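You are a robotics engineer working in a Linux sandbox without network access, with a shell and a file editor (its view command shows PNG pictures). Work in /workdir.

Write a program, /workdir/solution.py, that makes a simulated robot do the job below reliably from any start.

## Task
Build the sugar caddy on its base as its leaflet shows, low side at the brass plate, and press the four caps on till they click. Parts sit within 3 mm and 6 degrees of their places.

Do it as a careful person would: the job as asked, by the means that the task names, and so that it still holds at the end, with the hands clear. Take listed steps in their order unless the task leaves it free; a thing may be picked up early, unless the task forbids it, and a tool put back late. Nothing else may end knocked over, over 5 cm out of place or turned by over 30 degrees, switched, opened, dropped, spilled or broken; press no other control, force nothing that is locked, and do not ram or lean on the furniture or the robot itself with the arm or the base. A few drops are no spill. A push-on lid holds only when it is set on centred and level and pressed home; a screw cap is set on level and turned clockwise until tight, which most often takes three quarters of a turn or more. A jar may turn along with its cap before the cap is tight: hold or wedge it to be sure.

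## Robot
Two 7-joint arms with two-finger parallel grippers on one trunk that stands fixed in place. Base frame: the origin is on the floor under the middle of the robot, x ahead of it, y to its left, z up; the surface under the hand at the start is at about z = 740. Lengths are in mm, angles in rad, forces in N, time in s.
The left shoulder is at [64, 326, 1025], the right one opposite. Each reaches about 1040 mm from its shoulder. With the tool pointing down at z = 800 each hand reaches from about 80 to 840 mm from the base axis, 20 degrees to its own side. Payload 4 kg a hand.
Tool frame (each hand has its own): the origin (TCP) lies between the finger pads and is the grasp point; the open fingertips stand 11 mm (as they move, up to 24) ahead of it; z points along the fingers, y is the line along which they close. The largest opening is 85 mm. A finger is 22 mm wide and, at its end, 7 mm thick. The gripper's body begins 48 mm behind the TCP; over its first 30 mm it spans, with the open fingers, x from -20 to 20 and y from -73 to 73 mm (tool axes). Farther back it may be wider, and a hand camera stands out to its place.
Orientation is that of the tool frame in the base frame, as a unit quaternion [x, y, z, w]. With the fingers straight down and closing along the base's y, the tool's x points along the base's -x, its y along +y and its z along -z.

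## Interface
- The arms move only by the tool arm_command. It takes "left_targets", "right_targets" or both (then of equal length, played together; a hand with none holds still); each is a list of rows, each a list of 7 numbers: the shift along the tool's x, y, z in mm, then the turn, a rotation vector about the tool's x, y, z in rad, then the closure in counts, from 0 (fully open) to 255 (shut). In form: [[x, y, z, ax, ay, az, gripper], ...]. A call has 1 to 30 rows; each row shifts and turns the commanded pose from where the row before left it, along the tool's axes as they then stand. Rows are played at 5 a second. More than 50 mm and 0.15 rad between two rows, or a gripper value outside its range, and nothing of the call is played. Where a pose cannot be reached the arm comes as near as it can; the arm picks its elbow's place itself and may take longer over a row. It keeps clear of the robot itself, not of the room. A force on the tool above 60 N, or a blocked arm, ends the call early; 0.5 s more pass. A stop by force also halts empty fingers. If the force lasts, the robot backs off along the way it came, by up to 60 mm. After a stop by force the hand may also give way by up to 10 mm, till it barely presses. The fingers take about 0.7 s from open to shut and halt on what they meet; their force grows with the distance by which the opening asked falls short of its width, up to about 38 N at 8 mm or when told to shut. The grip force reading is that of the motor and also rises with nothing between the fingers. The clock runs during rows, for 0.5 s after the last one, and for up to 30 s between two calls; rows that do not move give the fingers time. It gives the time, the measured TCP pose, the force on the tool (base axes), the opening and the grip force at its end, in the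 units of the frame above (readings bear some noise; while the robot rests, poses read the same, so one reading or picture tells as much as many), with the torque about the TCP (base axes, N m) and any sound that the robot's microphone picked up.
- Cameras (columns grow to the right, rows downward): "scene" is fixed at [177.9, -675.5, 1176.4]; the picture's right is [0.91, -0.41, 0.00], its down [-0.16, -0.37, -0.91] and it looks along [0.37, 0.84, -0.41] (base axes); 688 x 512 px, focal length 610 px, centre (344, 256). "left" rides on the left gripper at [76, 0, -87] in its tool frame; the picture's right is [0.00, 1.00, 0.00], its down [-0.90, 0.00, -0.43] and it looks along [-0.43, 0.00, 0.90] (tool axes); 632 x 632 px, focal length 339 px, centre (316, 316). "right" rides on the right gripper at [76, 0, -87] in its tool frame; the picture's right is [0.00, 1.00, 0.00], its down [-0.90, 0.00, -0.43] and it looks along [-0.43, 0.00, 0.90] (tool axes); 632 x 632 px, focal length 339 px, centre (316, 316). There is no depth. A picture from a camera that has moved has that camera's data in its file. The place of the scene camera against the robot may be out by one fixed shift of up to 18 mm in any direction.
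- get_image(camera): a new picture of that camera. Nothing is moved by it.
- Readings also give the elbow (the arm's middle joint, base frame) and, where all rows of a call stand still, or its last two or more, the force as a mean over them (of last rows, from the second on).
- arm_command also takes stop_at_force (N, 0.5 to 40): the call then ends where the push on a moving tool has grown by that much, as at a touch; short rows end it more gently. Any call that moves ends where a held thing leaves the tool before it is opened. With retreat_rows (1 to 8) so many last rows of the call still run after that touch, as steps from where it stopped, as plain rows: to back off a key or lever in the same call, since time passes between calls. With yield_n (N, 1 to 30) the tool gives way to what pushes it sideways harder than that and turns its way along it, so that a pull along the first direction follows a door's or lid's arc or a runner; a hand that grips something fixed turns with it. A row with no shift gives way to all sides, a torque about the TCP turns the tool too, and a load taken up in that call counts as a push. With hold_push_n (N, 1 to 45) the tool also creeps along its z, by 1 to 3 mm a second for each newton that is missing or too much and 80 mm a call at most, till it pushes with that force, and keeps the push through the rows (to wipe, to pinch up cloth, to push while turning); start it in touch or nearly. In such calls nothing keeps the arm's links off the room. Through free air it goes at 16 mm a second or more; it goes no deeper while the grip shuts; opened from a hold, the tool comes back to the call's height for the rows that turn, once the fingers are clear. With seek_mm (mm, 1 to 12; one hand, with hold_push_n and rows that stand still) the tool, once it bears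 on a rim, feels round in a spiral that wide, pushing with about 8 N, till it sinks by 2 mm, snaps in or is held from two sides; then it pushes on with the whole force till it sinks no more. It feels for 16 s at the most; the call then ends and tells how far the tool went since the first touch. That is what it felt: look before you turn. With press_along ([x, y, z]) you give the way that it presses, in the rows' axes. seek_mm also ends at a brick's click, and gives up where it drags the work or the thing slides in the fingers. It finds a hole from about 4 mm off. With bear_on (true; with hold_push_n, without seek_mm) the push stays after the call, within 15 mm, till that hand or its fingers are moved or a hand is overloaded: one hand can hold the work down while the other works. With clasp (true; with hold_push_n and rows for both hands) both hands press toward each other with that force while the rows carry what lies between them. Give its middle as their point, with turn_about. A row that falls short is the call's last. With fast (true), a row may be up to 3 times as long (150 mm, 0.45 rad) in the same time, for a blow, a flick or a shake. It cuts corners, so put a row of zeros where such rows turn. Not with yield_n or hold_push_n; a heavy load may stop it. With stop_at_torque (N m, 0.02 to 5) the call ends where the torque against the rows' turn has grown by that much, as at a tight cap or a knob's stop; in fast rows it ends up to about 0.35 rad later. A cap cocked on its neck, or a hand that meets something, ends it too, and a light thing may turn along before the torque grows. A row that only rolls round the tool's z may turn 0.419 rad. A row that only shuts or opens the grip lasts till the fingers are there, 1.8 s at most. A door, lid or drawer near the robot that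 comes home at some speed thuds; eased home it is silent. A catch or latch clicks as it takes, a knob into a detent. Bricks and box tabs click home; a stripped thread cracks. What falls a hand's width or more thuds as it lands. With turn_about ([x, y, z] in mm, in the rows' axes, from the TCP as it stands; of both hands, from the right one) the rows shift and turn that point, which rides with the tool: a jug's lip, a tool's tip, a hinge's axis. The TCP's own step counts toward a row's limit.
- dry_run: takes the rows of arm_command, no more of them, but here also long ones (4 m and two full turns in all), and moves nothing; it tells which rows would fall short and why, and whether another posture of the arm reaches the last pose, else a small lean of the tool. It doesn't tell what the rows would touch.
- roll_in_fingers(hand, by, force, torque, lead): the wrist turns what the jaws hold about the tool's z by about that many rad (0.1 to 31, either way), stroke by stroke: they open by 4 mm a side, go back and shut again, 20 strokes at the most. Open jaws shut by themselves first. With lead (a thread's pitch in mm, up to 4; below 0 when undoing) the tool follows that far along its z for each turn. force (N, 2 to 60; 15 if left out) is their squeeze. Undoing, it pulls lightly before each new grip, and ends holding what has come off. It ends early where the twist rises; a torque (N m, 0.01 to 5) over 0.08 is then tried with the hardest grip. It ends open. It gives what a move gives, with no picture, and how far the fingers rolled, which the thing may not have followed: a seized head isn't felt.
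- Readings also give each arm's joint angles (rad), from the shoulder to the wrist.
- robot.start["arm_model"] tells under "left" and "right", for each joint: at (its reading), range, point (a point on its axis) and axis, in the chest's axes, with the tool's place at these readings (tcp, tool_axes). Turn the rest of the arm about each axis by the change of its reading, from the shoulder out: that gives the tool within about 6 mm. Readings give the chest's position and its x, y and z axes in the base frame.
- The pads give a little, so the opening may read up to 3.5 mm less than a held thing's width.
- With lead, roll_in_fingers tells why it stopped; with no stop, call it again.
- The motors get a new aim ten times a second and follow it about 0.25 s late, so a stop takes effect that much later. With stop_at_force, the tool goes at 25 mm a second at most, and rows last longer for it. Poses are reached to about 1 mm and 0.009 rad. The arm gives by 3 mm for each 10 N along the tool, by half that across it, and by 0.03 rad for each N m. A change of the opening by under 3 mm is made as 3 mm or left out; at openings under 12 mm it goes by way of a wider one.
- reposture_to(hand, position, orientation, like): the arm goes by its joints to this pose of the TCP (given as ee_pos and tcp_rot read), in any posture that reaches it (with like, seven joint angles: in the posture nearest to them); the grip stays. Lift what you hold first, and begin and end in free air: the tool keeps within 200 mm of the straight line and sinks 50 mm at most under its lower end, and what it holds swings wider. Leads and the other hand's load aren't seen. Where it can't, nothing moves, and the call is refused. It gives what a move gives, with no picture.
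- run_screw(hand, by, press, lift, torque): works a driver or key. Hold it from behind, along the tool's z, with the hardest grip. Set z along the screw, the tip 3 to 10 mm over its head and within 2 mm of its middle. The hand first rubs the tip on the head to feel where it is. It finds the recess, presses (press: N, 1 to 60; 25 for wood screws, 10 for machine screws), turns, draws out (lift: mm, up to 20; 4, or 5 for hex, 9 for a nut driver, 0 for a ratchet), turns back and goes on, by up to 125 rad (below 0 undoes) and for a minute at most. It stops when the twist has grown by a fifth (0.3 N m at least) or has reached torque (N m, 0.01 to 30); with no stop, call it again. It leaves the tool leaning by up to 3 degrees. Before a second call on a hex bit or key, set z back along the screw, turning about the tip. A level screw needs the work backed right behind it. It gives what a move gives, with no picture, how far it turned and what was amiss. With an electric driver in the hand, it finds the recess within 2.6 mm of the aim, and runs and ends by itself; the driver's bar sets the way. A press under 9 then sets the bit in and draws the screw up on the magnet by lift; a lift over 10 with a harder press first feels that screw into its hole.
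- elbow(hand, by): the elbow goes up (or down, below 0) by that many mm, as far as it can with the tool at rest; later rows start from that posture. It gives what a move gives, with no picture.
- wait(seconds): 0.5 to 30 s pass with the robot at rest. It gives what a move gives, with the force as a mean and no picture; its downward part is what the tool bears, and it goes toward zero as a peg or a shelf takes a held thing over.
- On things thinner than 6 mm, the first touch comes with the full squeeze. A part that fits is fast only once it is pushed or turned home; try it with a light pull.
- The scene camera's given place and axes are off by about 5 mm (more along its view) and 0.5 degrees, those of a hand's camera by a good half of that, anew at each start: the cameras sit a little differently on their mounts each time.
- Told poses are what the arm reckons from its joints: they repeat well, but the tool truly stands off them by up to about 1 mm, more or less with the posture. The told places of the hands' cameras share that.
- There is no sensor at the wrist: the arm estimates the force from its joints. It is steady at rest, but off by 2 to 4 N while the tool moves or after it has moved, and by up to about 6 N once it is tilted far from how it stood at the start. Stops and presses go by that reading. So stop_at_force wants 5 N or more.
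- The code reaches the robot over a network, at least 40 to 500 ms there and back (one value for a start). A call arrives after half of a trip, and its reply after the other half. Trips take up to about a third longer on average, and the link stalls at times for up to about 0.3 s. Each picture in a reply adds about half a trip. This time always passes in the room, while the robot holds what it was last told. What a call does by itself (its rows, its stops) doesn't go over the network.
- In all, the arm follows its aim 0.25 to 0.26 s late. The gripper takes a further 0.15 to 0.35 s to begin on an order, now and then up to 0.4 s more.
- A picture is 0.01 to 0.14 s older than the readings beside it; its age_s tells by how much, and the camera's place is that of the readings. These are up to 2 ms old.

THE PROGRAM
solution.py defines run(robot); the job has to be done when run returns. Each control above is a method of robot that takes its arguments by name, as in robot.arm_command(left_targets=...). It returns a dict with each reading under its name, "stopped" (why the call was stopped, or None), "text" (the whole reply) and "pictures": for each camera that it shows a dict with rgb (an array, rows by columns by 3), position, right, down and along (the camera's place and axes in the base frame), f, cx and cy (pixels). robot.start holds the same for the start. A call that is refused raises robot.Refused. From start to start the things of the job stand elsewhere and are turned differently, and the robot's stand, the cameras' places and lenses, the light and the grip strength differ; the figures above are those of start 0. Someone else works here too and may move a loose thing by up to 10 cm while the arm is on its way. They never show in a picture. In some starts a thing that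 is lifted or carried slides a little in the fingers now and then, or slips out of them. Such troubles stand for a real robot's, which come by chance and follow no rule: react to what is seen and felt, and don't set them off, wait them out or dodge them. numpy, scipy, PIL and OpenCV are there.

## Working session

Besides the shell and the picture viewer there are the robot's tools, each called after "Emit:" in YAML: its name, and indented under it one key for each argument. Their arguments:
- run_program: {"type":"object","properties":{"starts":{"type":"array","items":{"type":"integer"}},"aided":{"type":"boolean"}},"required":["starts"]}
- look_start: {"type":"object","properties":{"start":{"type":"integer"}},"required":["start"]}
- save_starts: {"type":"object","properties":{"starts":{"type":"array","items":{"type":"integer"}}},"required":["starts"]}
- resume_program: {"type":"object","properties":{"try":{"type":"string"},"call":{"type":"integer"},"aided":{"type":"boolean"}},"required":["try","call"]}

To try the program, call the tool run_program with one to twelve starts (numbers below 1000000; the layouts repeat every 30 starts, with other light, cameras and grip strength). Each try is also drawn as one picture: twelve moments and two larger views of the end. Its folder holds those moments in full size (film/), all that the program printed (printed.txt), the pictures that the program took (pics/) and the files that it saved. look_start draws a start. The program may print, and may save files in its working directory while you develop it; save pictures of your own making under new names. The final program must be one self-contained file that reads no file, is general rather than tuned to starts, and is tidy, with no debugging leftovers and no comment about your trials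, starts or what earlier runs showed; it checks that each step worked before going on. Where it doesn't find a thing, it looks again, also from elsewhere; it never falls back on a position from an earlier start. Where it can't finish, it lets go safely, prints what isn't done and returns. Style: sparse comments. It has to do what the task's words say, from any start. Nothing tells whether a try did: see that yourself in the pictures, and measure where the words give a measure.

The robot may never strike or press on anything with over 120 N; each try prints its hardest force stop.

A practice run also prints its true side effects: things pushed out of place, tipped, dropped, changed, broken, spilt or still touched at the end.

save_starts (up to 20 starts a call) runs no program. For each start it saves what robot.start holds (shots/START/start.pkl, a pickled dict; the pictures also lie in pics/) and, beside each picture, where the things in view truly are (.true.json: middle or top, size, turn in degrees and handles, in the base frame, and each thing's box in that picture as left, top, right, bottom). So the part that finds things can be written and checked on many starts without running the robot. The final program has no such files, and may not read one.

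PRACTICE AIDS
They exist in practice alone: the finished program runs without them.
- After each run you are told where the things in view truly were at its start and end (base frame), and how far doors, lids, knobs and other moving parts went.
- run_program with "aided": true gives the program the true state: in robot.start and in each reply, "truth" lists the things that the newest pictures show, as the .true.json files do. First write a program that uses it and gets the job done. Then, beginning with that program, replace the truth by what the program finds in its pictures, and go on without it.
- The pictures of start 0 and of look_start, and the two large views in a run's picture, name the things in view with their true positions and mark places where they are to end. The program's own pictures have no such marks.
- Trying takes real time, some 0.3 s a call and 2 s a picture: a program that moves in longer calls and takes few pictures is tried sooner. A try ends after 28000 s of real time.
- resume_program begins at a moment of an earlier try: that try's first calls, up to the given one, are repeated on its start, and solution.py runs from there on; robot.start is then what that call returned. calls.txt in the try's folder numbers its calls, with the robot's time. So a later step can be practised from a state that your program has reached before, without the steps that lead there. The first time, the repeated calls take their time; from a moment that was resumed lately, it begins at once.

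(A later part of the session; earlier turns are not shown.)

Emit:
run_program:
  starts: [337,367,362,372,375,377,378,379,380,382,385,388]

```text
start 337: the program ran to its end; ended at 1468 s after 981 calls; force stops 0; side effects: none; picture: runs/052_start337/film.png
truly, at the start (base frame, mm): caddy base middle [573.0, 77.0, 750.0], turned 79.0 degrees; short post middle [450.0, 272.0, 776.0], turned -26.0 degrees; short post middle [399.0, 65.0, 776.0], turned 69.0 degrees; tall post middle [366.0, 184.0, 792.0], turned 179.0 degrees; tall post middle [417.0, 212.0, 792.0], turned -76.0 degrees; low front board middle [555.0, 462.0, 775.0], turned 0.0 degrees; tall back board middle [555.0, 366.0, 791.0], turned 0.0 degrees; long divider middle [555.0, 414.0, 777.0], turned 0.0 degrees; long divider middle [555.0, 318.0, 777.0], turned 0.0 degrees; sloped end board middle [610.0, -118.0, 790.0], turned 0.0 degrees; sloped end board middle [610.0, -214.0, 790.0], turned 0.0 degrees; sloped divider middle [610.0, -166.0, 791.0], turned 0.0 degrees; sloped divider middle [610.0, -262.0, 791.0], turned 0.0 degrees; brass post cap middle [483.0, -132.0, 747.0], turned -166.0 degrees; brass post cap middle [375.0, -200.0, 747.0], turned 38.0 degrees; brass post cap middle [420.0, -131.0, 747.0], turned 155.0 degrees
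truly, at the end (base frame, mm): caddy base middle [574.0, 78.0, 750.0], turned 79.0 degrees; short post middle [672.0, 179.0, 784.0], turned 169.0 degrees; short post middle [629.0, -53.0, 784.0], turned 79.0 degrees; tall post middle [518.0, 208.0, 800.0], turned -100.0 degrees; tall post middle [476.0, -24.0, 800.0], turned -11.0 degrees; low front board middle [650.0, 63.0, 783.0], turned -101.0 degrees; tall back board middle [497.0, 92.0, 799.0], turned 80.0 degrees; long divider middle [599.0, 72.0, 785.0], turned -100.0 degrees; long divider middle [548.0, 82.0, 785.0], turned -100.0 degrees; sloped end board middle [595.0, 194.0, 798.0], turned 169.0 degrees; sloped end board middle [553.0, -39.0, 798.0], turned 169.0 degrees; sloped divider middle [581.0, 116.0, 799.0], turned 169.0 degrees; sloped divider middle [567.0, 39.0, 799.0], turned 169.0 degrees; brass post cap middle [672.0, 179.0, 819.0], turned 4.0 degrees; brass post cap middle [629.0, -53.0, 819.0], turned 118.0 degrees; brass post cap middle [518.0, 208.0, 851.0], turned -171.0 degrees
Setback: the short post does not go in
Setback: the sloped divider caught on an edge and tipped in the fingers
Setback: the cap did not come off

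start 367: the program ran to its end; ended at 1005 s after 763 calls; force stops 0; side effects: none; picture: runs/052_start367/film.png
truly, at the start (base frame, mm): caddy base middle [573.0, 77.0, 750.0], turned 79.0 degrees; short post middle [450.0, 272.0, 776.0], turned -26.0 degrees; short post middle [399.0, 65.0, 776.0], turned 69.0 degrees; tall post middle [366.0, 184.0, 792.0], turned 179.0 degrees; tall post middle [417.0, 212.0, 792.0], turned -76.0 degrees; low front board middle [555.0, 462.0, 775.0], turned 0.0 degrees; tall back board middle [555.0, 366.0, 791.0], turned 0.0 degrees; long divider middle [555.0, 414.0, 777.0], turned 0.0 degrees; long divider middle [555.0, 318.0, 777.0], turned 0.0 degrees; sloped end board middle [610.0, -118.0, 790.0], turned 0.0 degrees; sloped end board middle [610.0, -214.0, 790.0], turned 0.0 degrees; sloped divider middle [610.0, -166.0, 791.0], turned 0.0 degrees; sloped divider middle [610.0, -262.0, 791.0], turned 0.0 degrees; brass post cap middle [483.0, -132.0, 747.0], turned -166.0 degrees; brass post cap middle [375.0, -200.0, 747.0], turned 38.0 degrees; brass post cap middle [420.0, -131.0, 747.0], turned 155.0 degrees
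truly, at the end (base frame, mm): caddy base middle [574.0, 78.0, 750.0], turned 79.0 degrees; short post middle [672.0, 180.0, 784.0], turned 169.0 degrees; short post middle [629.0, -52.0, 784.0], turned 79.0 degrees; tall post middle [476.0, -24.0, 800.0], turned -10.0 degrees; tall post middle [518.0, 208.0, 800.0], turned -100.0 degrees; low front board middle [651.0, 64.0, 783.0], turned -101.0 degrees; tall back board middle [497.0, 93.0, 799.0], turned 80.0 degrees; long divider middle [599.0, 73.0, 785.0], turned -100.0 degrees; long divider middle [548.0, 82.0, 785.0], turned 80.0 degrees; sloped end board middle [595.0, 194.0, 798.0], turned 170.0 degrees; sloped end board middle [553.0, -39.0, 798.0], turned 169.0 degrees; sloped divider middle [581.0, 116.0, 799.0], turned 169.0 degrees; sloped divider middle [567.0, 39.0, 799.0], turned 169.0 degrees; brass post cap middle [672.0, 180.0, 819.0], turned 4.0 degrees; brass post cap middle [629.0, -52.0, 819.0], turned 118.0 degrees; brass post cap middle [518.0, 208.0, 851.0], turned 123.0 degrees

start 362: the program ran to its end; ended at 792 s after 543 calls; force stops 0; side effects: none; picture: runs/052_start362/film.png
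truly, at the start (base frame, mm): caddy base middle [430.0, 100.0, 750.0], turned -90.0 degrees; short post middle [451.0, 270.0, 776.0], turned 86.0 degrees; short post middle [227.0, 3.0, 776.0], turned 40.0 degrees; tall post middle [258.0, 145.0, 792.0], turned 47.0 degrees; tall post middle [477.0, -80.0, 792.0], turned 95.0 degrees; low front board middle [405.0, 462.0, 775.0], turned 0.0 degrees; tall back board middle [405.0, 366.0, 791.0], turned 0.0 degrees; long divider middle [405.0, 414.0, 777.0], turned 0.0 degrees; long divider middle [405.0, 318.0, 777.0], turned 0.0 degrees; sloped end board middle [460.0, -118.0, 790.0], turned 0.0 degrees; sloped end board middle [460.0, -214.0, 790.0], turned 0.0 degrees; sloped divider middle [460.0, -166.0, 791.0], turned 0.0 degrees; sloped divider middle [460.0, -262.0, 791.0], turned 0.0 degrees; brass post cap middle [276.0, -196.0, 747.0], turned -15.0 degrees; brass post cap middle [242.0, -318.0, 747.0], turned -140.0 degrees; brass post cap middle [343.0, -142.0, 747.0], turned -77.0 degrees
truly, at the end (base frame, mm): caddy base middle [430.0, 100.0, 750.0], turned -90.0 degrees; short post middle [352.0, 218.0, 784.0], turned -90.0 degrees; short post middle [352.0, -18.0, 784.0], turned 0.0 degrees; tall post middle [508.0, -18.0, 800.0], turned 90.0 degrees; tall post middle [508.0, 218.0, 800.0], turned 180.0 degrees; low front board middle [352.0, 100.0, 783.0], turned -90.0 degrees; tall back board middle [509.0, 100.0, 799.0], turned -90.0 degrees; long divider middle [456.0, 101.0, 785.0], turned 90.0 degrees; long divider middle [404.0, 101.0, 785.0], turned -90.0 degrees; sloped end board middle [430.0, 219.0, 798.0], turned 0.0 degrees; sloped end board middle [430.0, -18.0, 798.0], turned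 0.0 degrees; sloped divider middle [430.0, 62.0, 799.0], turned 0.0 degrees; sloped divider middle [431.0, 140.0, 799.0], turned 0.0 degrees; brass post cap middle [352.0, 218.0, 819.0], turned 165.0 degrees; brass post cap middle [352.0, -18.0, 819.0], turned -48.0 degrees; brass post cap middle [508.0, 218.0, 851.0], turned 104.0 degrees

start 372: the program ran to its end; ended at 917 s after 608 calls; force stops 0; side effects: none; picture: runs/052_start372/film.png
truly, at the start (base frame, mm): caddy base middle [532.0, 129.0, 750.0], turned -93.0 degrees; short post middle [544.0, -66.0, 776.0], turned 11.0 degrees; short post middle [372.0, 135.0, 776.0], turned -53.0 degrees; tall post middle [303.0, 182.0, 792.0], turned 122.0 degrees; tall post middle [332.0, -72.0, 792.0], turned 171.0 degrees; low front board middle [505.0, 462.0, 775.0], turned 0.0 degrees; tall back board middle [505.0, 366.0, 791.0], turned 0.0 degrees; long divider middle [505.0, 414.0, 777.0], turned 0.0 degrees; long divider middle [505.0, 318.0, 777.0], turned 0.0 degrees; sloped end board middle [560.0, -118.0, 790.0], turned 0.0 degrees; sloped end board middle [560.0, -214.0, 790.0], turned 0.0 degrees; sloped divider middle [560.0, -166.0, 791.0], turned 0.0 degrees; sloped divider middle [560.0, -262.0, 791.0], turned 0.0 degrees; brass post cap middle [322.0, -144.0, 747.0], turned 171.0 degrees; brass post cap middle [426.0, -316.0, 747.0], turned 89.0 degrees; brass post cap middle [453.0, -61.0, 747.0], turned 29.0 degrees
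truly, at the end (base frame, mm): caddy base middle [532.0, 129.0, 750.0], turned -93.0 degrees; short post middle [447.0, 16.0, 784.0], turned -3.0 degrees; short post middle [462.0, 252.0, 784.0], turned -93.0 degrees; tall post middle [617.0, 242.0, 800.0], turned 177.0 degrees; tall post middle [603.0, 6.0, 800.0], turned 86.0 degrees; low front board middle [454.0, 134.0, 783.0], turned -94.0 degrees; tall back board middle [611.0, 125.0, 799.0], turned -93.0 degrees; long divider middle [507.0, 131.0, 785.0], turned -93.0 degrees; long divider middle [559.0, 128.0, 785.0], turned 87.0 degrees; sloped end board middle [539.0, 247.0, 798.0], turned -3.0 degrees; sloped end board middle [526.0, 11.0, 798.0], turned -4.0 degrees; sloped divider middle [531.0, 90.0, 799.0], turned -4.0 degrees; sloped divider middle [535.0, 169.0, 799.0], turned -3.0 degrees; brass post cap middle [462.0, 252.0, 819.0], turned -15.0 degrees; brass post cap middle [447.0, 16.0, 819.0], turned 25.0 degrees; brass post cap middle [603.0, 6.0, 851.0], turned -125.0 degrees
Setback: the cap slipped out of the fingers

start 375: the program ran to its end; ended at 1038 s after 672 calls; force stops 0; side effects: none; picture: runs/052_start375/film.png
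truly, at the start (base frame, mm): caddy base middle [440.0, 6.0, 750.0], turned -91.0 degrees; short post middle [263.0, 51.0, 776.0], turned -53.0 degrees; short post middle [290.0, 109.0, 776.0], turned -81.0 degrees; tall post middle [225.0, 241.0, 792.0], turned -26.0 degrees; tall post middle [233.0, -62.0, 792.0], turned 44.0 degrees; low front board middle [405.0, 362.0, 775.0], turned 0.0 degrees; tall back board middle [405.0, 266.0, 791.0], turned 0.0 degrees; long divider middle [405.0, 314.0, 777.0], turned 0.0 degrees; long divider middle [405.0, 218.0, 777.0], turned 0.0 degrees; sloped end board middle [460.0, -218.0, 790.0], turned 0.0 degrees; sloped end board middle [460.0, -314.0, 790.0], turned 0.0 degrees; sloped divider middle [460.0, -266.0, 791.0], turned 0.0 degrees; sloped divider middle [460.0, -362.0, 791.0], turned 0.0 degrees; brass post cap middle [330.0, -222.0, 747.0], turned -94.0 degrees; brass post cap middle [266.0, -178.0, 747.0], turned -27.0 degrees; brass post cap middle [343.0, -172.0, 747.0], turned -4.0 degrees
truly, at the end (base frame, mm): caddy base middle [440.0, 5.0, 750.0], turned -91.0 degrees; short post middle [360.0, -111.0, 784.0], turned -1.0 degrees; short post middle [364.0, 125.0, 784.0], turned -91.0 degrees; tall post middle [520.0, 122.0, 800.0], turned 179.0 degrees; tall post middle [516.0, -114.0, 800.0], turned 89.0 degrees; low front board middle [362.0, 7.0, 783.0], turned -91.0 degrees; tall back board middle [518.0, 4.0, 799.0], turned 89.0 degrees; long divider middle [415.0, 6.0, 785.0], turned -91.0 degrees; long divider middle [467.0, 5.0, 785.0], turned 89.0 degrees; sloped end board middle [443.0, 124.0, 798.0], turned -1.0 degrees; sloped end board middle [438.0, -113.0, 798.0], turned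 -1.0 degrees; sloped divider middle [440.0, -33.0, 799.0], turned -1.0 degrees; sloped divider middle [441.0, 45.0, 799.0], turned -1.0 degrees; brass post cap middle [360.0, -111.0, 819.0], turned 56.0 degrees; brass post cap middle [364.0, 125.0, 819.0], turned 152.0 degrees; brass post cap middle [516.0, -114.0, 851.0], turned 85.0 degrees
Setback: the cap is not where it was

start 377: the program ran to its end; ended at 861 s after 656 calls; force stops 0; side effects: none; picture: runs/052_start377/film.png
truly, at the start (base frame, mm): caddy base middle [480.0, 0.0, 750.0], turned -90.0 degrees; short post middle [317.0, -62.0, 776.0], turned -125.0 degrees; short post middle [387.0, -333.0, 776.0], turned 29.0 degrees; tall post middle [464.0, 177.0, 792.0], turned 113.0 degrees; tall post middle [524.0, -176.0, 792.0], turned 37.0 degrees; low front board middle [455.0, 362.0, 775.0], turned 0.0 degrees; tall back board middle [455.0, 266.0, 791.0], turned 0.0 degrees; long divider middle [455.0, 314.0, 777.0], turned 0.0 degrees; long divider middle [455.0, 218.0, 777.0], turned 0.0 degrees; sloped end board middle [510.0, -218.0, 790.0], turned 0.0 degrees; sloped end board middle [510.0, -314.0, 790.0], turned 0.0 degrees; sloped divider middle [510.0, -266.0, 791.0], turned 0.0 degrees; sloped divider middle [510.0, -362.0, 791.0], turned 0.0 degrees; brass post cap middle [395.0, -277.0, 747.0], turned 3.0 degrees; brass post cap middle [306.0, -220.0, 747.0], turned 179.0 degrees; brass post cap middle [400.0, -208.0, 747.0], turned 170.0 degrees
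truly, at the end (base frame, mm): caddy base middle [480.0, 0.0, 750.0], turned -90.0 degrees; short post middle [402.0, 118.0, 784.0], turned -90.0 degrees; short post middle [403.0, -118.0, 784.0], turned 0.0 degrees; tall post middle [558.0, 118.0, 800.0], turned -180.0 degrees; tall post middle [559.0, -118.0, 800.0], turned 90.0 degrees; low front board middle [403.0, 0.0, 783.0], turned -90.0 degrees; tall back board middle [559.0, 0.0, 799.0], turned -90.0 degrees; long divider middle [455.0, 0.0, 785.0], turned -90.0 degrees; long divider middle [507.0, 0.0, 785.0], turned 90.0 degrees; sloped end board middle [481.0, -118.0, 798.0], turned 0.0 degrees; sloped end board middle [480.0, 118.0, 798.0], turned 0.0 degrees; sloped divider middle [481.0, 39.0, 799.0], turned 0.0 degrees; sloped divider middle [481.0, -39.0, 799.0], turned 0.0 degrees; brass post cap middle [403.0, -118.0, 819.0], turned 124.0 degrees; brass post cap middle [402.0, 118.0, 819.0], turned -1.0 degrees; brass post cap middle [558.0, 118.0, 851.0], turned -14.0 degrees
Setback: the cap is not where it was

start 378: the program ran to its end; ended at 959 s after 678 calls; force stops 0; side effects: none; picture: runs/052_start378/film.png
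truly, at the start (base frame, mm): caddy base middle [471.0, -36.0, 750.0], turned -89.0 degrees; short post middle [484.0, -226.0, 776.0], turned -174.0 degrees; short post middle [275.0, 99.0, 776.0], turned 68.0 degrees; tall post middle [312.0, -174.0, 792.0], turned -46.0 degrees; tall post middle [309.0, -84.0, 792.0], turned -80.0 degrees; low front board middle [455.0, 312.0, 775.0], turned 0.0 degrees; tall back board middle [455.0, 216.0, 791.0], turned 0.0 degrees; long divider middle [455.0, 264.0, 777.0], turned 0.0 degrees; long divider middle [455.0, 168.0, 777.0], turned 0.0 degrees; sloped end board middle [510.0, -268.0, 790.0], turned 0.0 degrees; sloped end board middle [510.0, -364.0, 790.0], turned 0.0 degrees; sloped divider middle [510.0, -316.0, 791.0], turned 0.0 degrees; sloped divider middle [510.0, -412.0, 791.0], turned 0.0 degrees; brass post cap middle [344.0, -357.0, 747.0], turned -12.0 degrees; brass post cap middle [295.0, -239.0, 747.0], turned 57.0 degrees; brass post cap middle [379.0, -296.0, 747.0], turned -122.0 degrees
truly, at the end (base frame, mm): caddy base middle [471.0, -36.0, 750.0], turned -89.0 degrees; short post middle [390.0, 80.0, 784.0], turned -88.0 degrees; short post middle [396.0, -156.0, 784.0], turned 1.0 degrees; tall post middle [547.0, 84.0, 800.0], turned -179.0 degrees; tall post middle [552.0, -153.0, 800.0], turned 91.0 degrees; low front board middle [393.0, -38.0, 783.0], turned -89.0 degrees; tall back board middle [550.0, -34.0, 799.0], turned 91.0 degrees; long divider middle [446.0, -36.0, 785.0], turned 91.0 degrees; long divider middle [498.0, -35.0, 785.0], turned -89.0 degrees; sloped end board middle [474.0, -154.0, 798.0], turned 1.0 degrees; sloped end board middle [469.0, 82.0, 798.0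], turned 1.0 degrees; sloped divider middle [473.0, -75.0, 799.0], turned 1.0 degrees; sloped divider middle [471.0, 3.0, 799.0], turned 2.0 degrees; brass post cap middle [396.0, -156.0, 819.0], turned 18.0 degrees; brass post cap middle [390.0, 80.0, 819.0], turned -122.0 degrees; brass post cap middle [547.0, 84.0, 851.0], turned 179.0 degrees
Setback: the short post slipped out of the fingers
Setback: the short post slipped out of the fingers

start 379: the program ran to its end; ended at 1129 s after 630 calls; force stops 0; side effects: none; picture: runs/052_start379/film.png
truly, at the start (base frame, mm): caddy base middle [501.0, -17.0, 750.0], turned -85.0 degrees; short post middle [255.0, 152.0, 776.0], turned 161.0 degrees; short post middle [333.0, -157.0, 776.0], turned 127.0 degrees; tall post middle [452.0, 178.0, 792.0], turned -77.0 degrees; tall post middle [350.0, -70.0, 792.0], turned -4.0 degrees; low front board middle [455.0, 362.0, 775.0], turned 0.0 degrees; tall back board middle [455.0, 266.0, 791.0], turned 0.0 degrees; long divider middle [455.0, 314.0, 777.0], turned 0.0 degrees; long divider middle [455.0, 218.0, 777.0], turned 0.0 degrees; sloped end board middle [510.0, -218.0, 790.0], turned 0.0 degrees; sloped end board middle [510.0, -314.0, 790.0], turned 0.0 degrees; sloped divider middle [510.0, -266.0, 791.0], turned 0.0 degrees; sloped divider middle [510.0, -362.0, 791.0], turned 0.0 degrees; brass post cap middle [273.0, -261.0, 747.0], turned -9.0 degrees; brass post cap middle [346.0, -309.0, 747.0], turned 56.0 degrees; brass post cap middle [329.0, -222.0, 747.0], turned -86.0 degrees
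truly, at the end (base frame, mm): caddy base middle [501.0, -17.0, 750.0], turned -85.0 degrees; short post middle [414.0, 94.0, 784.0], turned -85.0 degrees; short post middle [434.0, -141.0, 784.0], turned 5.0 degrees; tall post middle [569.0, 108.0, 800.0], turned -175.0 degrees; tall post middle [590.0, -128.0, 800.0], turned 95.0 degrees; low front board middle [424.0, -24.0, 783.0], turned -85.0 degrees; tall back board middle [579.0, -10.0, 799.0], turned -85.0 degrees; long divider middle [476.0, -19.0, 785.0], turned -85.0 degrees; long divider middle [528.0, -14.0, 785.0], turned -85.0 degrees; sloped end board middle [512.0, -135.0, 798.0], turned 5.0 degrees; sloped end board middle [491.0, 101.0, 798.0], turned 5.0 degrees; sloped divider middle [506.0, -56.0, 799.0], turned 5.0 degrees; sloped divider middle [498.0, 22.0, 799.0], turned 5.0 degrees; brass post cap middle [414.0, 94.0, 819.0], turned 174.0 degrees; brass post cap middle [434.0, -141.0, 819.0], turned 90.0 degrees; brass post cap middle [590.0, -128.0, 851.0], turned 107.0 degrees

start 380: the program ran to its end; ended at 857 s after 626 calls; force stops 0; side effects: none; picture: runs/052_start380/film.png
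truly, at the start (base frame, mm): caddy base middle [425.0, -19.0, 750.0], turned -90.0 degrees; short post middle [562.0, 50.0, 776.0], turned 6.0 degrees; short post middle [215.0, 195.0, 776.0], turned 63.0 degrees; tall post middle [244.0, -3.0, 792.0], turned 167.0 degrees; tall post middle [325.0, -393.0, 792.0], turned -104.0 degrees; low front board middle [405.0, 362.0, 775.0], turned 0.0 degrees; tall back board middle [405.0, 266.0, 791.0], turned 0.0 degrees; long divider middle [405.0, 314.0, 777.0], turned 0.0 degrees; long divider middle [405.0, 218.0, 777.0], turned 0.0 degrees; sloped end board middle [460.0, -218.0, 790.0], turned 0.0 degrees; sloped end board middle [460.0, -314.0, 790.0], turned 0.0 degrees; sloped divider middle [460.0, -266.0, 791.0], turned 0.0 degrees; sloped divider middle [460.0, -362.0, 791.0], turned 0.0 degrees; brass post cap middle [255.0, -268.0, 747.0], turned -40.0 degrees; brass post cap middle [238.0, -336.0, 747.0], turned 48.0 degrees; brass post cap middle [244.0, -167.0, 747.0], turned 173.0 degrees
truly, at the end (base frame, mm): caddy base middle [425.0, -19.0, 750.0], turned -90.0 degrees; short post middle [346.0, -137.0, 784.0], turned 0.0 degrees; short post middle [348.0, 99.0, 784.0], turned -90.0 degrees; tall post middle [502.0, -138.0, 800.0], turned 90.0 degrees; tall post middle [504.0, 99.0, 800.0], turned 180.0 degrees; low front board middle [347.0, -19.0, 783.0], turned -90.0 degrees; tall back board middle [503.0, -20.0, 799.0], turned 90.0 degrees; long divider middle [400.0, -19.0, 785.0], turned -90.0 degrees; long divider middle [452.0, -19.0, 785.0], turned 90.0 degrees; sloped end board middle [426.0, 99.0, 798.0], turned 0.0 degrees; sloped end board middle [425.0, -137.0, 798.0], turned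 0.0 degrees; sloped divider middle [426.0, 20.0, 799.0], turned 0.0 degrees; sloped divider middle [426.0, -58.0, 799.0], turned 0.0 degrees; brass post cap middle [348.0, 99.0, 819.0], turned 138.0 degrees; brass post cap middle [346.0, -137.0, 819.0], turned 167.0 degrees; brass post cap middle [502.0, -138.0, 851.0], turned -18.0 degrees

start 382: the program ran to its end; ended at 846 s after 574 calls; force stops 0; side effects: none; picture: runs/052_start382/film.png
truly, at the start (base frame, mm): caddy base middle [445.0, 6.0, 750.0], turned -92.0 degrees; short post middle [297.0, 163.0, 776.0], turned -121.0 degrees; short post middle [345.0, -207.0, 776.0], turned -41.0 degrees; tall post middle [276.0, -59.0, 792.0], turned 170.0 degrees; tall post middle [261.0, 51.0, 792.0], turned -8.0 degrees; low front board middle [405.0, 362.0, 775.0], turned 0.0 degrees; tall back board middle [405.0, 266.0, 791.0], turned 0.0 degrees; long divider middle [405.0, 314.0, 777.0], turned 0.0 degrees; long divider middle [405.0, 218.0, 777.0], turned 0.0 degrees; sloped end board middle [460.0, -218.0, 790.0], turned 0.0 degrees; sloped end board middle [460.0, -314.0, 790.0], turned 0.0 degrees; sloped divider middle [460.0, -266.0, 791.0], turned 0.0 degrees; sloped divider middle [460.0, -362.0, 791.0], turned 0.0 degrees; brass post cap middle [226.0, -261.0, 747.0], turned 54.0 degrees; brass post cap middle [310.0, -281.0, 747.0], turned 7.0 degrees; brass post cap middle [384.0, -421.0, 747.0], turned 39.0 degrees
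truly, at the end (base frame, mm): caddy base middle [445.0, 6.0, 750.0], turned -92.0 degrees; short post middle [364.0, -110.0, 784.0], turned -2.0 degrees; short post middle [371.0, 127.0, 784.0], turned -92.0 degrees; tall post middle [527.0, 122.0, 800.0], turned 178.0 degrees; tall post middle [520.0, -114.0, 800.0], turned 88.0 degrees; low front board middle [367.0, 9.0, 783.0], turned 88.0 degrees; tall back board middle [524.0, 4.0, 799.0], turned 88.0 degrees; long divider middle [420.0, 7.0, 785.0], turned 88.0 degrees; long divider middle [472.0, 6.0, 785.0], turned 88.0 degrees; sloped end board middle [449.0, 125.0, 798.0], turned -2.0 degrees; sloped end board middle [442.0, -112.0, 798.0], turned -2.0 degrees; sloped divider middle [445.0, -33.0, 799.0], turned -2.0 degrees; sloped divider middle [447.0, 46.0, 799.0], turned -2.0 degrees; brass post cap middle [371.0, 127.0, 819.0], turned -13.0 degrees; brass post cap middle [364.0, -110.0, 819.0], turned 143.0 degrees; brass post cap middle [527.0, 122.0, 851.0], turned -160.0 degrees
Setback: the cap is not between the fingers

start 385: the program ran to its end; ended at 1135 s after 698 calls; force stops 0; side effects: none; picture: runs/052_start385/film.png
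truly, at the start (base frame, mm): caddy base middle [475.0, 91.0, 750.0], turned -90.0 degrees; short post middle [319.0, 274.0, 776.0], turned -133.0 degrees; short post middle [307.0, -317.0, 776.0], turned -137.0 degrees; tall post middle [484.0, 278.0, 792.0], turned 53.0 degrees; tall post middle [293.0, -21.0, 792.0], turned 96.0 degrees; low front board middle [405.0, 462.0, 775.0], turned 0.0 degrees; tall back board middle [405.0, 366.0, 791.0], turned 0.0 degrees; long divider middle [405.0, 414.0, 777.0], turned 0.0 degrees; long divider middle [405.0, 318.0, 777.0], turned 0.0 degrees; sloped end board middle [460.0, -118.0, 790.0], turned 0.0 degrees; sloped end board middle [460.0, -214.0, 790.0], turned 0.0 degrees; sloped divider middle [460.0, -166.0, 791.0], turned 0.0 degrees; sloped divider middle [460.0, -262.0, 791.0], turned 0.0 degrees; brass post cap middle [270.0, -101.0, 747.0], turned -15.0 degrees; brass post cap middle [227.0, -253.0, 747.0], turned 73.0 degrees; brass post cap middle [327.0, -183.0, 747.0], turned -71.0 degrees
truly, at the end (base frame, mm): caddy base middle [475.0, 91.0, 750.0], turned -90.0 degrees; short post middle [397.0, 208.0, 784.0], turned -90.0 degrees; short post middle [397.0, -28.0, 784.0], turned 0.0 degrees; tall post middle [553.0, 208.0, 800.0], turned 180.0 degrees; tall post middle [553.0, -28.0, 800.0], turned 90.0 degrees; low front board middle [397.0, 90.0, 783.0], turned -90.0 degrees; tall back board middle [553.0, 90.0, 799.0], turned -90.0 degrees; long divider middle [501.0, 90.0, 785.0], turned -90.0 degrees; long divider middle [449.0, 90.0, 785.0], turned -90.0 degrees; sloped end board middle [476.0, -28.0, 798.0], turned 0.0 degrees; sloped end board middle [475.0, 208.0, 798.0], turned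 0.0 degrees; sloped divider middle [476.0, 51.0, 799.0], turned 0.0 degrees; sloped divider middle [475.0, 129.0, 799.0], turned 0.0 degrees; brass post cap middle [397.0, -28.0, 819.0], turned -15.0 degrees; brass post cap middle [397.0, 208.0, 819.0], turned 103.0 degrees; brass post cap middle [553.0, 208.0, 851.0], turned 106.0 degrees
Setback: the long divider caught on an edge and tipped in the fingers

start 388: the program ran to its end; ended at 1046 s after 737 calls; force stops 0; side effects: none; picture: runs/052_start388/film.png
truly, at the start (base frame, mm): caddy base middle [572.0, 7.0, 750.0], turned -89.0 degrees; short post middle [372.0, -215.0, 776.0], turned -97.0 degrees; short post middle [395.0, -115.0, 776.0], turned -43.0 degrees; tall post middle [401.0, 71.0, 792.0], turned -40.0 degrees; tall post middle [487.0, -205.0, 792.0], turned -27.0 degrees; low front board middle [555.0, 362.0, 775.0], turned 0.0 degrees; tall back board middle [555.0, 266.0, 791.0], turned 0.0 degrees; long divider middle [555.0, 314.0, 777.0], turned 0.0 degrees; long divider middle [555.0, 218.0, 777.0], turned 0.0 degrees; sloped end board middle [610.0, -218.0, 790.0], turned 0.0 degrees; sloped end board middle [610.0, -314.0, 790.0], turned 0.0 degrees; sloped divider middle [610.0, -266.0, 791.0], turned 0.0 degrees; sloped divider middle [610.0, -362.0, 791.0], turned 0.0 degrees; brass post cap middle [488.0, -372.0, 747.0], turned 57.0 degrees; brass post cap middle [421.0, -281.0, 747.0], turned 88.0 degrees; brass post cap middle [482.0, -288.0, 747.0], turned -70.0 degrees
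truly, at the end (base frame, mm): caddy base middle [573.0, 7.0, 750.0], turned -89.0 degrees; short post middle [496.0, -112.0, 784.0], turned 0.0 degrees; short post middle [493.0, 124.0, 784.0], turned -88.0 degrees; tall post middle [652.0, -110.0, 800.0], turned 91.0 degrees; tall post middle [650.0, 126.0, 800.0], turned -179.0 degrees; low front board middle [495.0, 6.0, 783.0], turned -89.0 degrees; tall back board middle [651.0, 8.0, 799.0], turned -89.0 degrees; long divider middle [547.0, 6.0, 785.0], turned -89.0 degrees; long divider middle [599.0, 6.0, 785.0], turned -89.0 degrees; sloped end board middle [574.0, -111.0, 798.0], turned 0.0 degrees; sloped end board middle [572.0, 126.0, 798.0], turned 1.0 degrees; sloped divider middle [574.0, -32.0, 799.0], turned 0.0 degrees; sloped divider middle [573.0, 46.0, 799.0], turned 0.0 degrees; brass post cap middle [496.0, -112.0, 819.0], turned 178.0 degrees; brass post cap middle [493.0, 124.0, 819.0], turned 30.0 degrees; brass post cap middle [652.0, -110.0, 851.0], turned 11.0 degrees
Setback: the cap is not where it was
```

```bash
cd /workdir && for d in runs/052_*; do echo "$(basename $d): $(grep 'placed cap' $d/log.txt | tail -4 | awk '{printf "%s/%s ", $6,$7}') cpu: $(grep cpu $d/log.txt | tail -1 | cut -c1-60)"; done; grep -E "=====|SETBACK|down|aside|held|pulling|pressed" runs/052_start337/log.txt | cut -c1-130 | head -90
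```

```text
052_start337: 0.67/202 0.86/120 0.93/176 0.76/92  cpu: p218 c981 cpu 62.41
052_start362: 0.86/120 0.95/137 0.94/176 0.95/120  cpu: p140 c543 cpu 46.69
052_start367: 0.79/200 0.91/120 0.90/173 0.85/95  cpu: p163 c763 cpu 50.27
052_start372: 0.91/141 0.86/120 0.87/176 0.90/120  cpu: p153 c608 cpu 43.54
052_start375: 0.84/120 0.87/120 0.90/163 0.87/163  cpu: p154 c672 cpu 52.06
052_start377: 0.80/120 0.83/177 0.93/136 0.91/120  cpu: p161 c656 cpu 52.53
052_start378: 0.74/120 0.82/136 0.73/120 0.74/132  cpu: p166 c678 cpu 74.43
052_start379: 0.89/172 0.84/120 0.89/144 0.91/120  cpu: p151 c630 cpu 46.99
052_start380: 0.85/175 0.82/120 0.93/147 0.86/120  cpu: p148 c626 cpu 49.02
052_start382: 0.86/120 0.93/180 0.94/120 0.91/175  cpu: p139 c574 cpu 44.03
052_start385: 0.89/176 0.90/179 0.81/95 0.91/120  cpu: p168 c698 cpu 53.97
052_start388: 0.90/186 0.92/120 0.90/120 0.93/187  cpu: p177 c737 cpu 51.62
p12 c48 ===== short post right 0.13 [399.85 65.78 740.00] [-118.00 -78.00 -12.00] -0.00
p20 c74 down 8.60 [0.00 -2.00 0.70]
p23 c81 down 8.49 [0.20 -0.90 0.70]
p27 c90 down 7.78 [0.20 -0.30 0.60]
p27 c91 SETBACK the short post does not go in 
p28 c93 aside 0.00 [392.00 12.00 740.00] False
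p28 c96 set down [0.59 -0.87 -1.35] [-0.40 -0.10 5.20]
p34 c120 ===== short post right 0.14 [392.00 12.00 740.00] [-118.00 -78.00 -12.00] -0.00
p43 c149 down -0.94 [0.40 2.20 2.00]
p44 c162 ===== short post left 0.09 [450.20 272.63 740.00] [118.00 -78.00 -12.00] -0.00
p50 c184 down 0.12 [0.30 -1.80 1.70]
p51 c189 ===== tall post left 0 [366.72 184.00 740.00] [118.00 78.00 -12.00] -0.00
p59 c212 down -1.69 [1.30 -2.10 1.30]
p60 c217 ===== tall post left 0 [416.71 212.47 740.00] [-118.00 78.00 -12.00] -0.00
p67 c238 down -0.47 [1.30 0.20 5.00]
p68 c243 ===== front board left 0.02 [555.86 462.54 751.82] [0.00 -78.00 0.00] 0.40
p76 c269 down -0.36 [-1.70 0.90 6.60]
p77 c274 ===== back board left 0 [555.74 366.54 751.73] [0.00 78.00 0.00] 0.40
p85 c301 down 1.71 [0.10 -1.90 -0.30]
p86 c309 ===== end board left 2.76 [609.61 -117.11 752.16] [118.00 0.00 0.00] 0.22
p94 c336 down -0.77 [1.30 1.00 3.10]
p95 c341 ===== end board right 0.79 [609.66 -213.11 752.13] [-118.00 0.00 0.00] 0.22
p103 c398 down 48.49 [-0.50 -0.50 1.10]
p106 c405 down -0.49 [0.30 -0.80 2.00]
p107 c418 ===== long divider left 1.44 [555.69 318.54 751.68] [0.00 26.00 0.00] 0.22
p114 c447 down 0.88 [-0.20 1.10 5.90]
p115 c452 ===== long divider left 0 [555.80 414.54 751.77] [0.00 -26.00 0.00] 0.40
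p122 c477 down 0.28 [0.20 -0.70 4.80]
p123 c482 ===== sloped divider right 2.18 [609.64 -165.11 752.14] [39.30 0.00 0.00] 0.22
p132 c515 down -0.28 [-2.80 -0.90 1.00]
p133 c520 ===== sloped divider right 1.95 [609.69 -261.11 752.11] [-39.30 0.00 0.00] 0.22
p143 c550 down 28.53 [-1.00 -1.00 1.50]
p144 c552 SETBACK the sloped divider caught on an edge and tipped in the fingers 
p145 c554 aside 2.25 [609.69 -261.11 752.11] False
p146 c559 set down [3.01 -0.14 5.48] [-2.20 -0.20 15.00]
p152 c584 ===== sloped divider right 3.15 [609.47 -261.03 752.00] [-39.30 0.00 0.00] -0.00
p159 c626 down -1.49 [-0.10 -0.50 2.80]
p160 c639 ===== cap right 0.29 [374.34 -199.68 740.00] [-118.00 -78.00 52.00] -0.00
p166 c659 down 1.11 [-0.40 -0.50 4.20]
p166 c670 pressed snap [-6.20 -3.30 26.70] [1.72 1.02 0.73]
p167 c673 ===== cap left 0.26 [418.79 -129.85 740.00] [118.00 -78.00 52.00] -0.00
p172 c693 down 1.35 [0.90 -0.20 5.60]
p172 c703 pressed snap [-4.80 0.60 24.40] [1.91 -0.45 1.20]
p174 c718 held [-8.10 -12.20 42.10] [5.30 0.63 0.19]
p174 c721 pulling [672.89 178.97 852.69] [5.50 0.10 -1.90] 28.80
p174 c722 pulling [672.69 178.97 853.09] [5.50 -0.30 -6.80] 28.80
p174 c723 pulling [671.79 178.97 853.19] [7.00 -0.60 -12.20] 28.80
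p174 c724 pulling [671.39 179.07 853.29] [7.60 -0.80 -16.70] 28.80
p174 c725 pulling [671.29 179.07 853.39] [9.10 -1.10 -16.70] 28.80
p174 c726 pulling [672.09 178.97 874.09] [0.40 1.50 1.10] 28.80
p174 c730 aside 8.66 [446.00 -78.00 740.00] False
p174 c737 set down [-0.78 0.22 17.50] [0.90 0.90 -0.50]
p174 c739 ===== cap left 1.20 [446.00 -78.00 740.00] [118.00 78.00 84.00] -0.12
p180 c758 down -0.69 [-0.10 0.70 3.10]
p180 c767 pressed snap [-2.40 3.20 23.30] [0.37 -1.34 -1.32]
p181 c770 ===== cap left 0.59 [462.69 -186.46 740.00] [118.00 -78.00 52.00] -0.00
p187 c792 down 0.44 [1.60 -0.40 4.00]
p187 c803 pressed snap [-6.00 2.50 28.70] [2.84 -1.09 0.40]
p189 c818 held [-1.30 -3.30 1.30] [6.88 -0.38 -0.26]
p189 c822 SETBACK the cap did not come off 
p200 c877 held [-8.20 -9.40 42.20] [5.34 0.27 0.02]
p200 c880 pulling [673.83 179.11 853.93] [5.70 -0.40 -1.80] 29.70
p200 c881 pulling [672.73 179.11 854.33] [6.50 -0.90 -6.90] 29.70
p200 c882 pulling [672.33 179.21 854.43] [6.90 -0.90 -12.50] 29.70
p200 c883 pulling [671.83 179.31 854.53] [8.20 -0.90 -16.50] 29.70
p200 c884 pulling [671.73 179.31 854.63] [9.10 -1.00 -17.90] 29.70
p200 c885 pulling [672.03 178.81 875.53] [0.00 0.80 1.00] 29.70
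p200 c889 aside 8.24 [500.00 -204.00 740.00] False
p200 c895 set down [-0.05 0.23 16.27] [1.10 1.10 2.40]
p200 c897 ===== cap right 0.00 [500.00 -204.00 740.00] [-118.00 78.00 84.00] -0.00
p205 c917 down 0.71 [-0.80 -0.60 2.70]
p205 c926 pressed snap [-3.10 -2.40 23.50] [1.85 0.24 0.42]
p206 c929 ===== cap left 0.25 [482.58 -131.40 740.00] [118.00 -78.00 52.00] -0.00
p213 c954 down 1.38 [-0.10 0.40 5.20]
p213 c966 pressed snap [-6.30 1.60 32.00] [2.16 -0.67 0.47]
```

```bash
cd /workdir && sed -n '/p12 c48 =====/,/p43 c149/p' runs/052_start337/log.txt | grep -v "load 15" | cut -c1-140; grep lens runs/052_start337/log.txt runs/052_start367/log.txt | cut -c1-200; sed -n '/p12 c4. =====/,/ down /p' runs/052_start367/log.txt | grep -v "load 15" | cut -c1-140 | head -30
```

```text
p12 c48 ===== short post right 0.13 [399.85 65.78 740.00] [-118.00 -78.00 -12.00] -0.00
p12 c51 reposture left True [-0.09 0.08 0.64]
p13 c55 see 0.98 [-0.36 1.76 0.00 | 0.0 0.0 -0.6]
p14 c57 see 0.98 [0.15 -0.09 0.00 | 0.0 0.0 -3.5]
p14 c60 gripped short post 27.90 [-0.30 -0.70 0.60] [0.39 -0.36 -0.75 | -0.7 -3.9 4.0]
p15 c61 load 0 0.97 106 [0.00 0.19 -0.25 | 0.6 -1.3 -0.0]
p16 c65 caddy 0.96 324 [0.35 1.72 -0.19 | 1.1 -1.0 -1.0]
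p16 c65 load 0 0.96 110 [0.58 -0.05 -3.40 | -0.4 -6.7 0.2]
p17 c67 caddy 0.96 171 [0.05 -0.01 0.15 | 0.5 -0.1 0.5]
p17 c67 load 0 0.94 110 [0.57 -0.05 -3.40 | -0.4 -5.8 0.2]
p17 c67 align [-0.07 0.47 0.63 | -1.2 -1.2 0.6]
p18 c69 caddy 0.96 172 [-0.04 0.10 -0.02 | 0.4 -0.1 0.3]
p18 c69 load 0 0.94 110 [0.49 -0.05 -3.22 | -0.3 -5.8 0.1]
p18 c69 align [-0.21 -0.32 0.59 | -1.2 -0.9 0.9]
p19 c71 caddy 0.97 171 [0.20 0.31 0.13 | 0.5 -0.1 -0.3]
p19 c71 load 0 0.94 110 [0.57 -0.05 -3.39 | -0.4 -5.9 0.1]
p19 c71 align [0.02 0.37 0.86 | -1.2 -0.2 0.7]
p20 c73 caddy 0.96 172 [-0.01 -0.04 -0.08 | 0.4 -0.1 0.3]
p20 c73 load 0 0.92 110 [0.55 -0.05 -3.37 | -0.2 -6.1 0.2]
p20 c73 align [0.02 -0.12 0.30 | -0.9 -0.2 1.1]
p20 c74 EVENT 131.70 None stopped in row 6 (right hand): the force on the tool changed by as much as was asked; the commanded pose now l 85.
p20 c74 down 8.60 [0.00 -2.00 0.70]
p21 c76 caddy 0.98 213 [-0.30 -0.21 0.03 | 1.8 -0.3 0.3]
p21 c76 load 0 0.96 110 [0.77 -0.06 -3.73 | -0.5 -5.4 0.2]
p22 c78 caddy 0.97 168 [-0.02 0.12 -0.21 | 0.4 -0.1 0.5]
p22 c78 load 0 0.94 110 [0.76 -0.07 -3.71 | -0.2 -5.1 0.1]
p22 c78 align [-0.59 0.88 0.57 | 6.9 2.8 1.8]
p23 c80 caddy 0.96 170 [-0.06 -0.14 -0.19 | 0.4 -0.1 -0.4]
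p23 c80 load 0 0.94 110 [0.68 -0.06 -3.54 | -0.2 -4.9 0.1]
p23 c80 align [-0.01 -0.18 0.21 | 6.5 3.9 1.5]
p23 c81 EVENT 139.20 None stopped in row 6 (right hand): the force on the tool changed by as much as was asked; the commanded pose now l 85.
p23 c81 down 8.49 [0.20 -0.90 0.70]
p24 c83 caddy 0.96 205 [0.16 -0.08 -0.11 | 1.8 -0.6 -0.4]
p24 c83 load 0 0.96 110 [0.87 -0.07 -3.91 | -0.6 -4.8 0.2]
p25 c85 caddy 0.97 173 [0.02 -0.09 0.31 | 0.5 -0.2 0.3]
p25 c85 load 0 0.94 110 [0.80 -0.06 -3.77 | -0.5 -4.5 0.1]
p25 c85 align [0.03 0.25 -0.52 | -1.4 -0.1 0.9]
p26 c87 caddy 0.96 174 [-0.01 0.18 0.02 | 0.5 -0.1 -1.0]
p26 c87 load 0 0.96 110 [0.78 -0.06 -3.74 | -0.3 -4.9 0.1]
p26 c87 align [-0.06 -0.38 -0.69 | -1.0 -0.2 0.4]
p27 c89 caddy 0.95 172 [-0.09 0.01 -0.14 | 0.5 -0.0 -0.3]
p27 c89 load 0 0.93 110 [0.82 -0.06 -3.81 | -0.3 -4.4 0.1]
p27 c89 align [0.03 -0.05 -0.58 | -0.8 1.0 -0.2]
p27 c90 EVENT 148.80 None stopped in row 6 (right hand): the force on the tool changed by as much as was asked; the commanded pose now l 85.
p27 c90 down 7.78 [0.20 -0.30 0.60]
p27 c91 SETBACK the short post does not go in 
p28 c93 load 0 0.96 110 [0.33 -0.07 -3.05 | -0.6 -11.1 0.1]
p28 c93 aside 0.00 [392.00 12.00 740.00] False
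p28 c96 set down [0.59 -0.87 -1.35] [-0.40 -0.10 5.20]
p34 c120 base again 0.85
p34 c120 ===== short post right 0.14 [392.00 12.00 740.00] [-118.00 -78.00 -12.00] -0.00
p35 c126 see 0.96 [1.55 -1.90 0.00 | 0.0 0.0 -27.3]
p36 c128 see 0.97 [0.16 -0.06 0.00 | 0.0 0.0 14.3]
p36 c131 gripped short post 27.90 [-0.30 -1.00 1.40] [0.18 -0.02 -0.45 | -0.0 -4.0 -5.1]
p37 c132 load 0 0.97 104 [0.13 -0.06 -0.37 | 0.3 -1.1 -0.2]
p37 c134 dry right hand would fall short: row 10 (row 10: joint 4 at its end (1 is at the shoulder); short by 6.0 mm and 0.035 rad; another 
p38 c138 caddy 0.95 306 [0.68 1.32 0.34 | 0.1 -0.2 -0.6]
p38 c138 load 0 0.96 104 [0.17 -0.03 -0.44 | -0.3 -0.2 0.3]
p39 c140 caddy 0.85 216 [-0.33 0.14 0.05 | -0.1 0.3 -0.5]
p39 c140 load 0 0.86 104 [0.11 -0.07 -0.36 | -0.7 -0.1 0.2]
p39 c140 align [0.44 0.27 0.32 | 3.7 -2.7 0.5]
p40 c142 caddy 0.81 214 [0.37 -0.46 0.16 | -0.1 0.2 0.6]
p40 c142 load 0 0.88 104 [0.10 -0.07 -0.36 | -0.8 0.1 0.3]
p40 c142 align [0.63 0.44 0.06 | 3.2 -1.9 1.0]
p41 c144 caddy 0.82 211 [-0.14 0.24 -0.02 | -0.1 0.0 0.1]
p41 c144 load 0 0.91 104 [0.12 -0.05 -0.38 | -0.4 -0.1 0.2]
p41 c144 align [-0.36 0.25 0.69 | 3.1 -2.6 1.5]
p42 c146 caddy 0.77 216 [-0.21 0.11 -0.08 | 0.0 -0.1 -1.0]
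p42 c146 load 0 0.90 104 [0.10 -0.07 -0.34 | -0.8 0.1 0.2]
p42 c146 align [-0.11 -0.83 -0.52 | 3.6 -2.5 0.2]
p43 c148 caddy 0.83 214 [-0.03 -0.07 -0.19 | -0.1 -0.0 0.2]
p43 c148 load 0 0.93 104 [0.14 -0.05 -0.39 | -0.5 -0.1 0.2]
p43 c148 align [-0.35 0.09 0.14 | 3.4 -2.7 0.7]
p43 c149 down -0.94 [0.40 2.20 2.00]
runs/052_start337/log.txt:p8 c34 lens right 6 [-1.25 2.28 -1.15 | -0.1 1.0 4.1 6.28 -1.55 -0.06 -0.00] 3.54
runs/052_start337/log.txt:p11 c45 lens left 6 [-0.35 4.38 2.84 | -2.1 -2.0 2.4 0.05 1.40 -0.03 0.00] 4.92
runs/052_start367/log.txt:p8 c34 lens right 6 [-0.26 1.55 -2.07 | 6.6 -4.1 -2.7 1.57 3.20 -0.11 0.00] 4.02
runs/052_start367/log.txt:p11 c45 lens left 6 [2.55 3.30 3.11 | 5.7 -0.8 -4.6 -0.15 -1.16 0.02 -0.00] 3.47
p12 c48 ===== short post right 0.10 [398.70 65.50 740.00] [-118.00 -78.00 -12.00] -0.00
p12 c51 reposture left True [-0.07 0.09 0.67]
p13 c55 see 0.96 [0.38 -0.41 0.00 | 0.0 0.0 -4.0]
p14 c57 see 0.96 [0.03 0.32 0.00 | 0.0 0.0 -3.6]
p14 c60 gripped short post 28.00 [1.60 0.40 0.70] [0.13 -0.02 -0.15 | 6.3 0.9 3.9]
p15 c61 load 0 0.96 106 [-0.43 0.01 -0.49 | 0.5 -6.8 -0.1]
p16 c65 caddy 0.95 344 [0.25 -0.71 -0.10 | 0.7 -0.9 -0.8]
p16 c65 load 0 0.96 106 [0.59 -0.00 -0.87 | 0.4 0.2 -0.2]
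p17 c67 caddy 0.91 166 [0.27 0.41 -0.21 | 0.4 0.0 0.4]
p17 c67 load 0 0.89 106 [0.53 -0.01 -0.71 | 0.2 0.7 -0.2]
p17 c67 align [-1.27 -0.18 0.03 | 0.5 0.5 -4.2]
p18 c69 caddy 0.96 169 [0.14 -0.24 -0.33 | 0.5 -0.1 0.7]
p18 c69 load 0 0.94 106 [0.47 0.00 -0.67 | 0.2 1.7 -0.2]
p18 c69 align [-0.39 0.01 -0.56 | 0.9 2.3 -3.5]
p19 c71 caddy 0.95 170 [-0.00 0.46 -0.14 | 0.5 0.0 -0.3]
p19 c71 load 0 0.91 106 [0.48 0.01 -0.67 | 0.4 1.3 -0.2]
p19 c71 align [0.13 -0.60 -0.83 | 0.5 2.4 -3.8]
p20 c73 caddy 0.94 167 [-0.14 0.05 -0.26 | 0.5 -0.1 0.8]
p20 c73 load 0 0.94 106 [0.44 -0.01 -0.64 | -0.0 1.7 -0.2]
p20 c73 align [0.23 0.65 -0.48 | 0.4 3.0 -2.6]
p21 c75 caddy 0.93 167 [-0.13 0.03 -0.26 | 0.5 -0.0 -0.2]
p21 c75 load 0 0.94 106 [0.46 0.00 -0.67 | 0.2 1.8 -0.2]
p21 c75 align [-0.12 0.14 -1.25 | 1.1 3.4 -3.3]
p21 c76 down 0.75 [1.30 -0.50 4.60]
```

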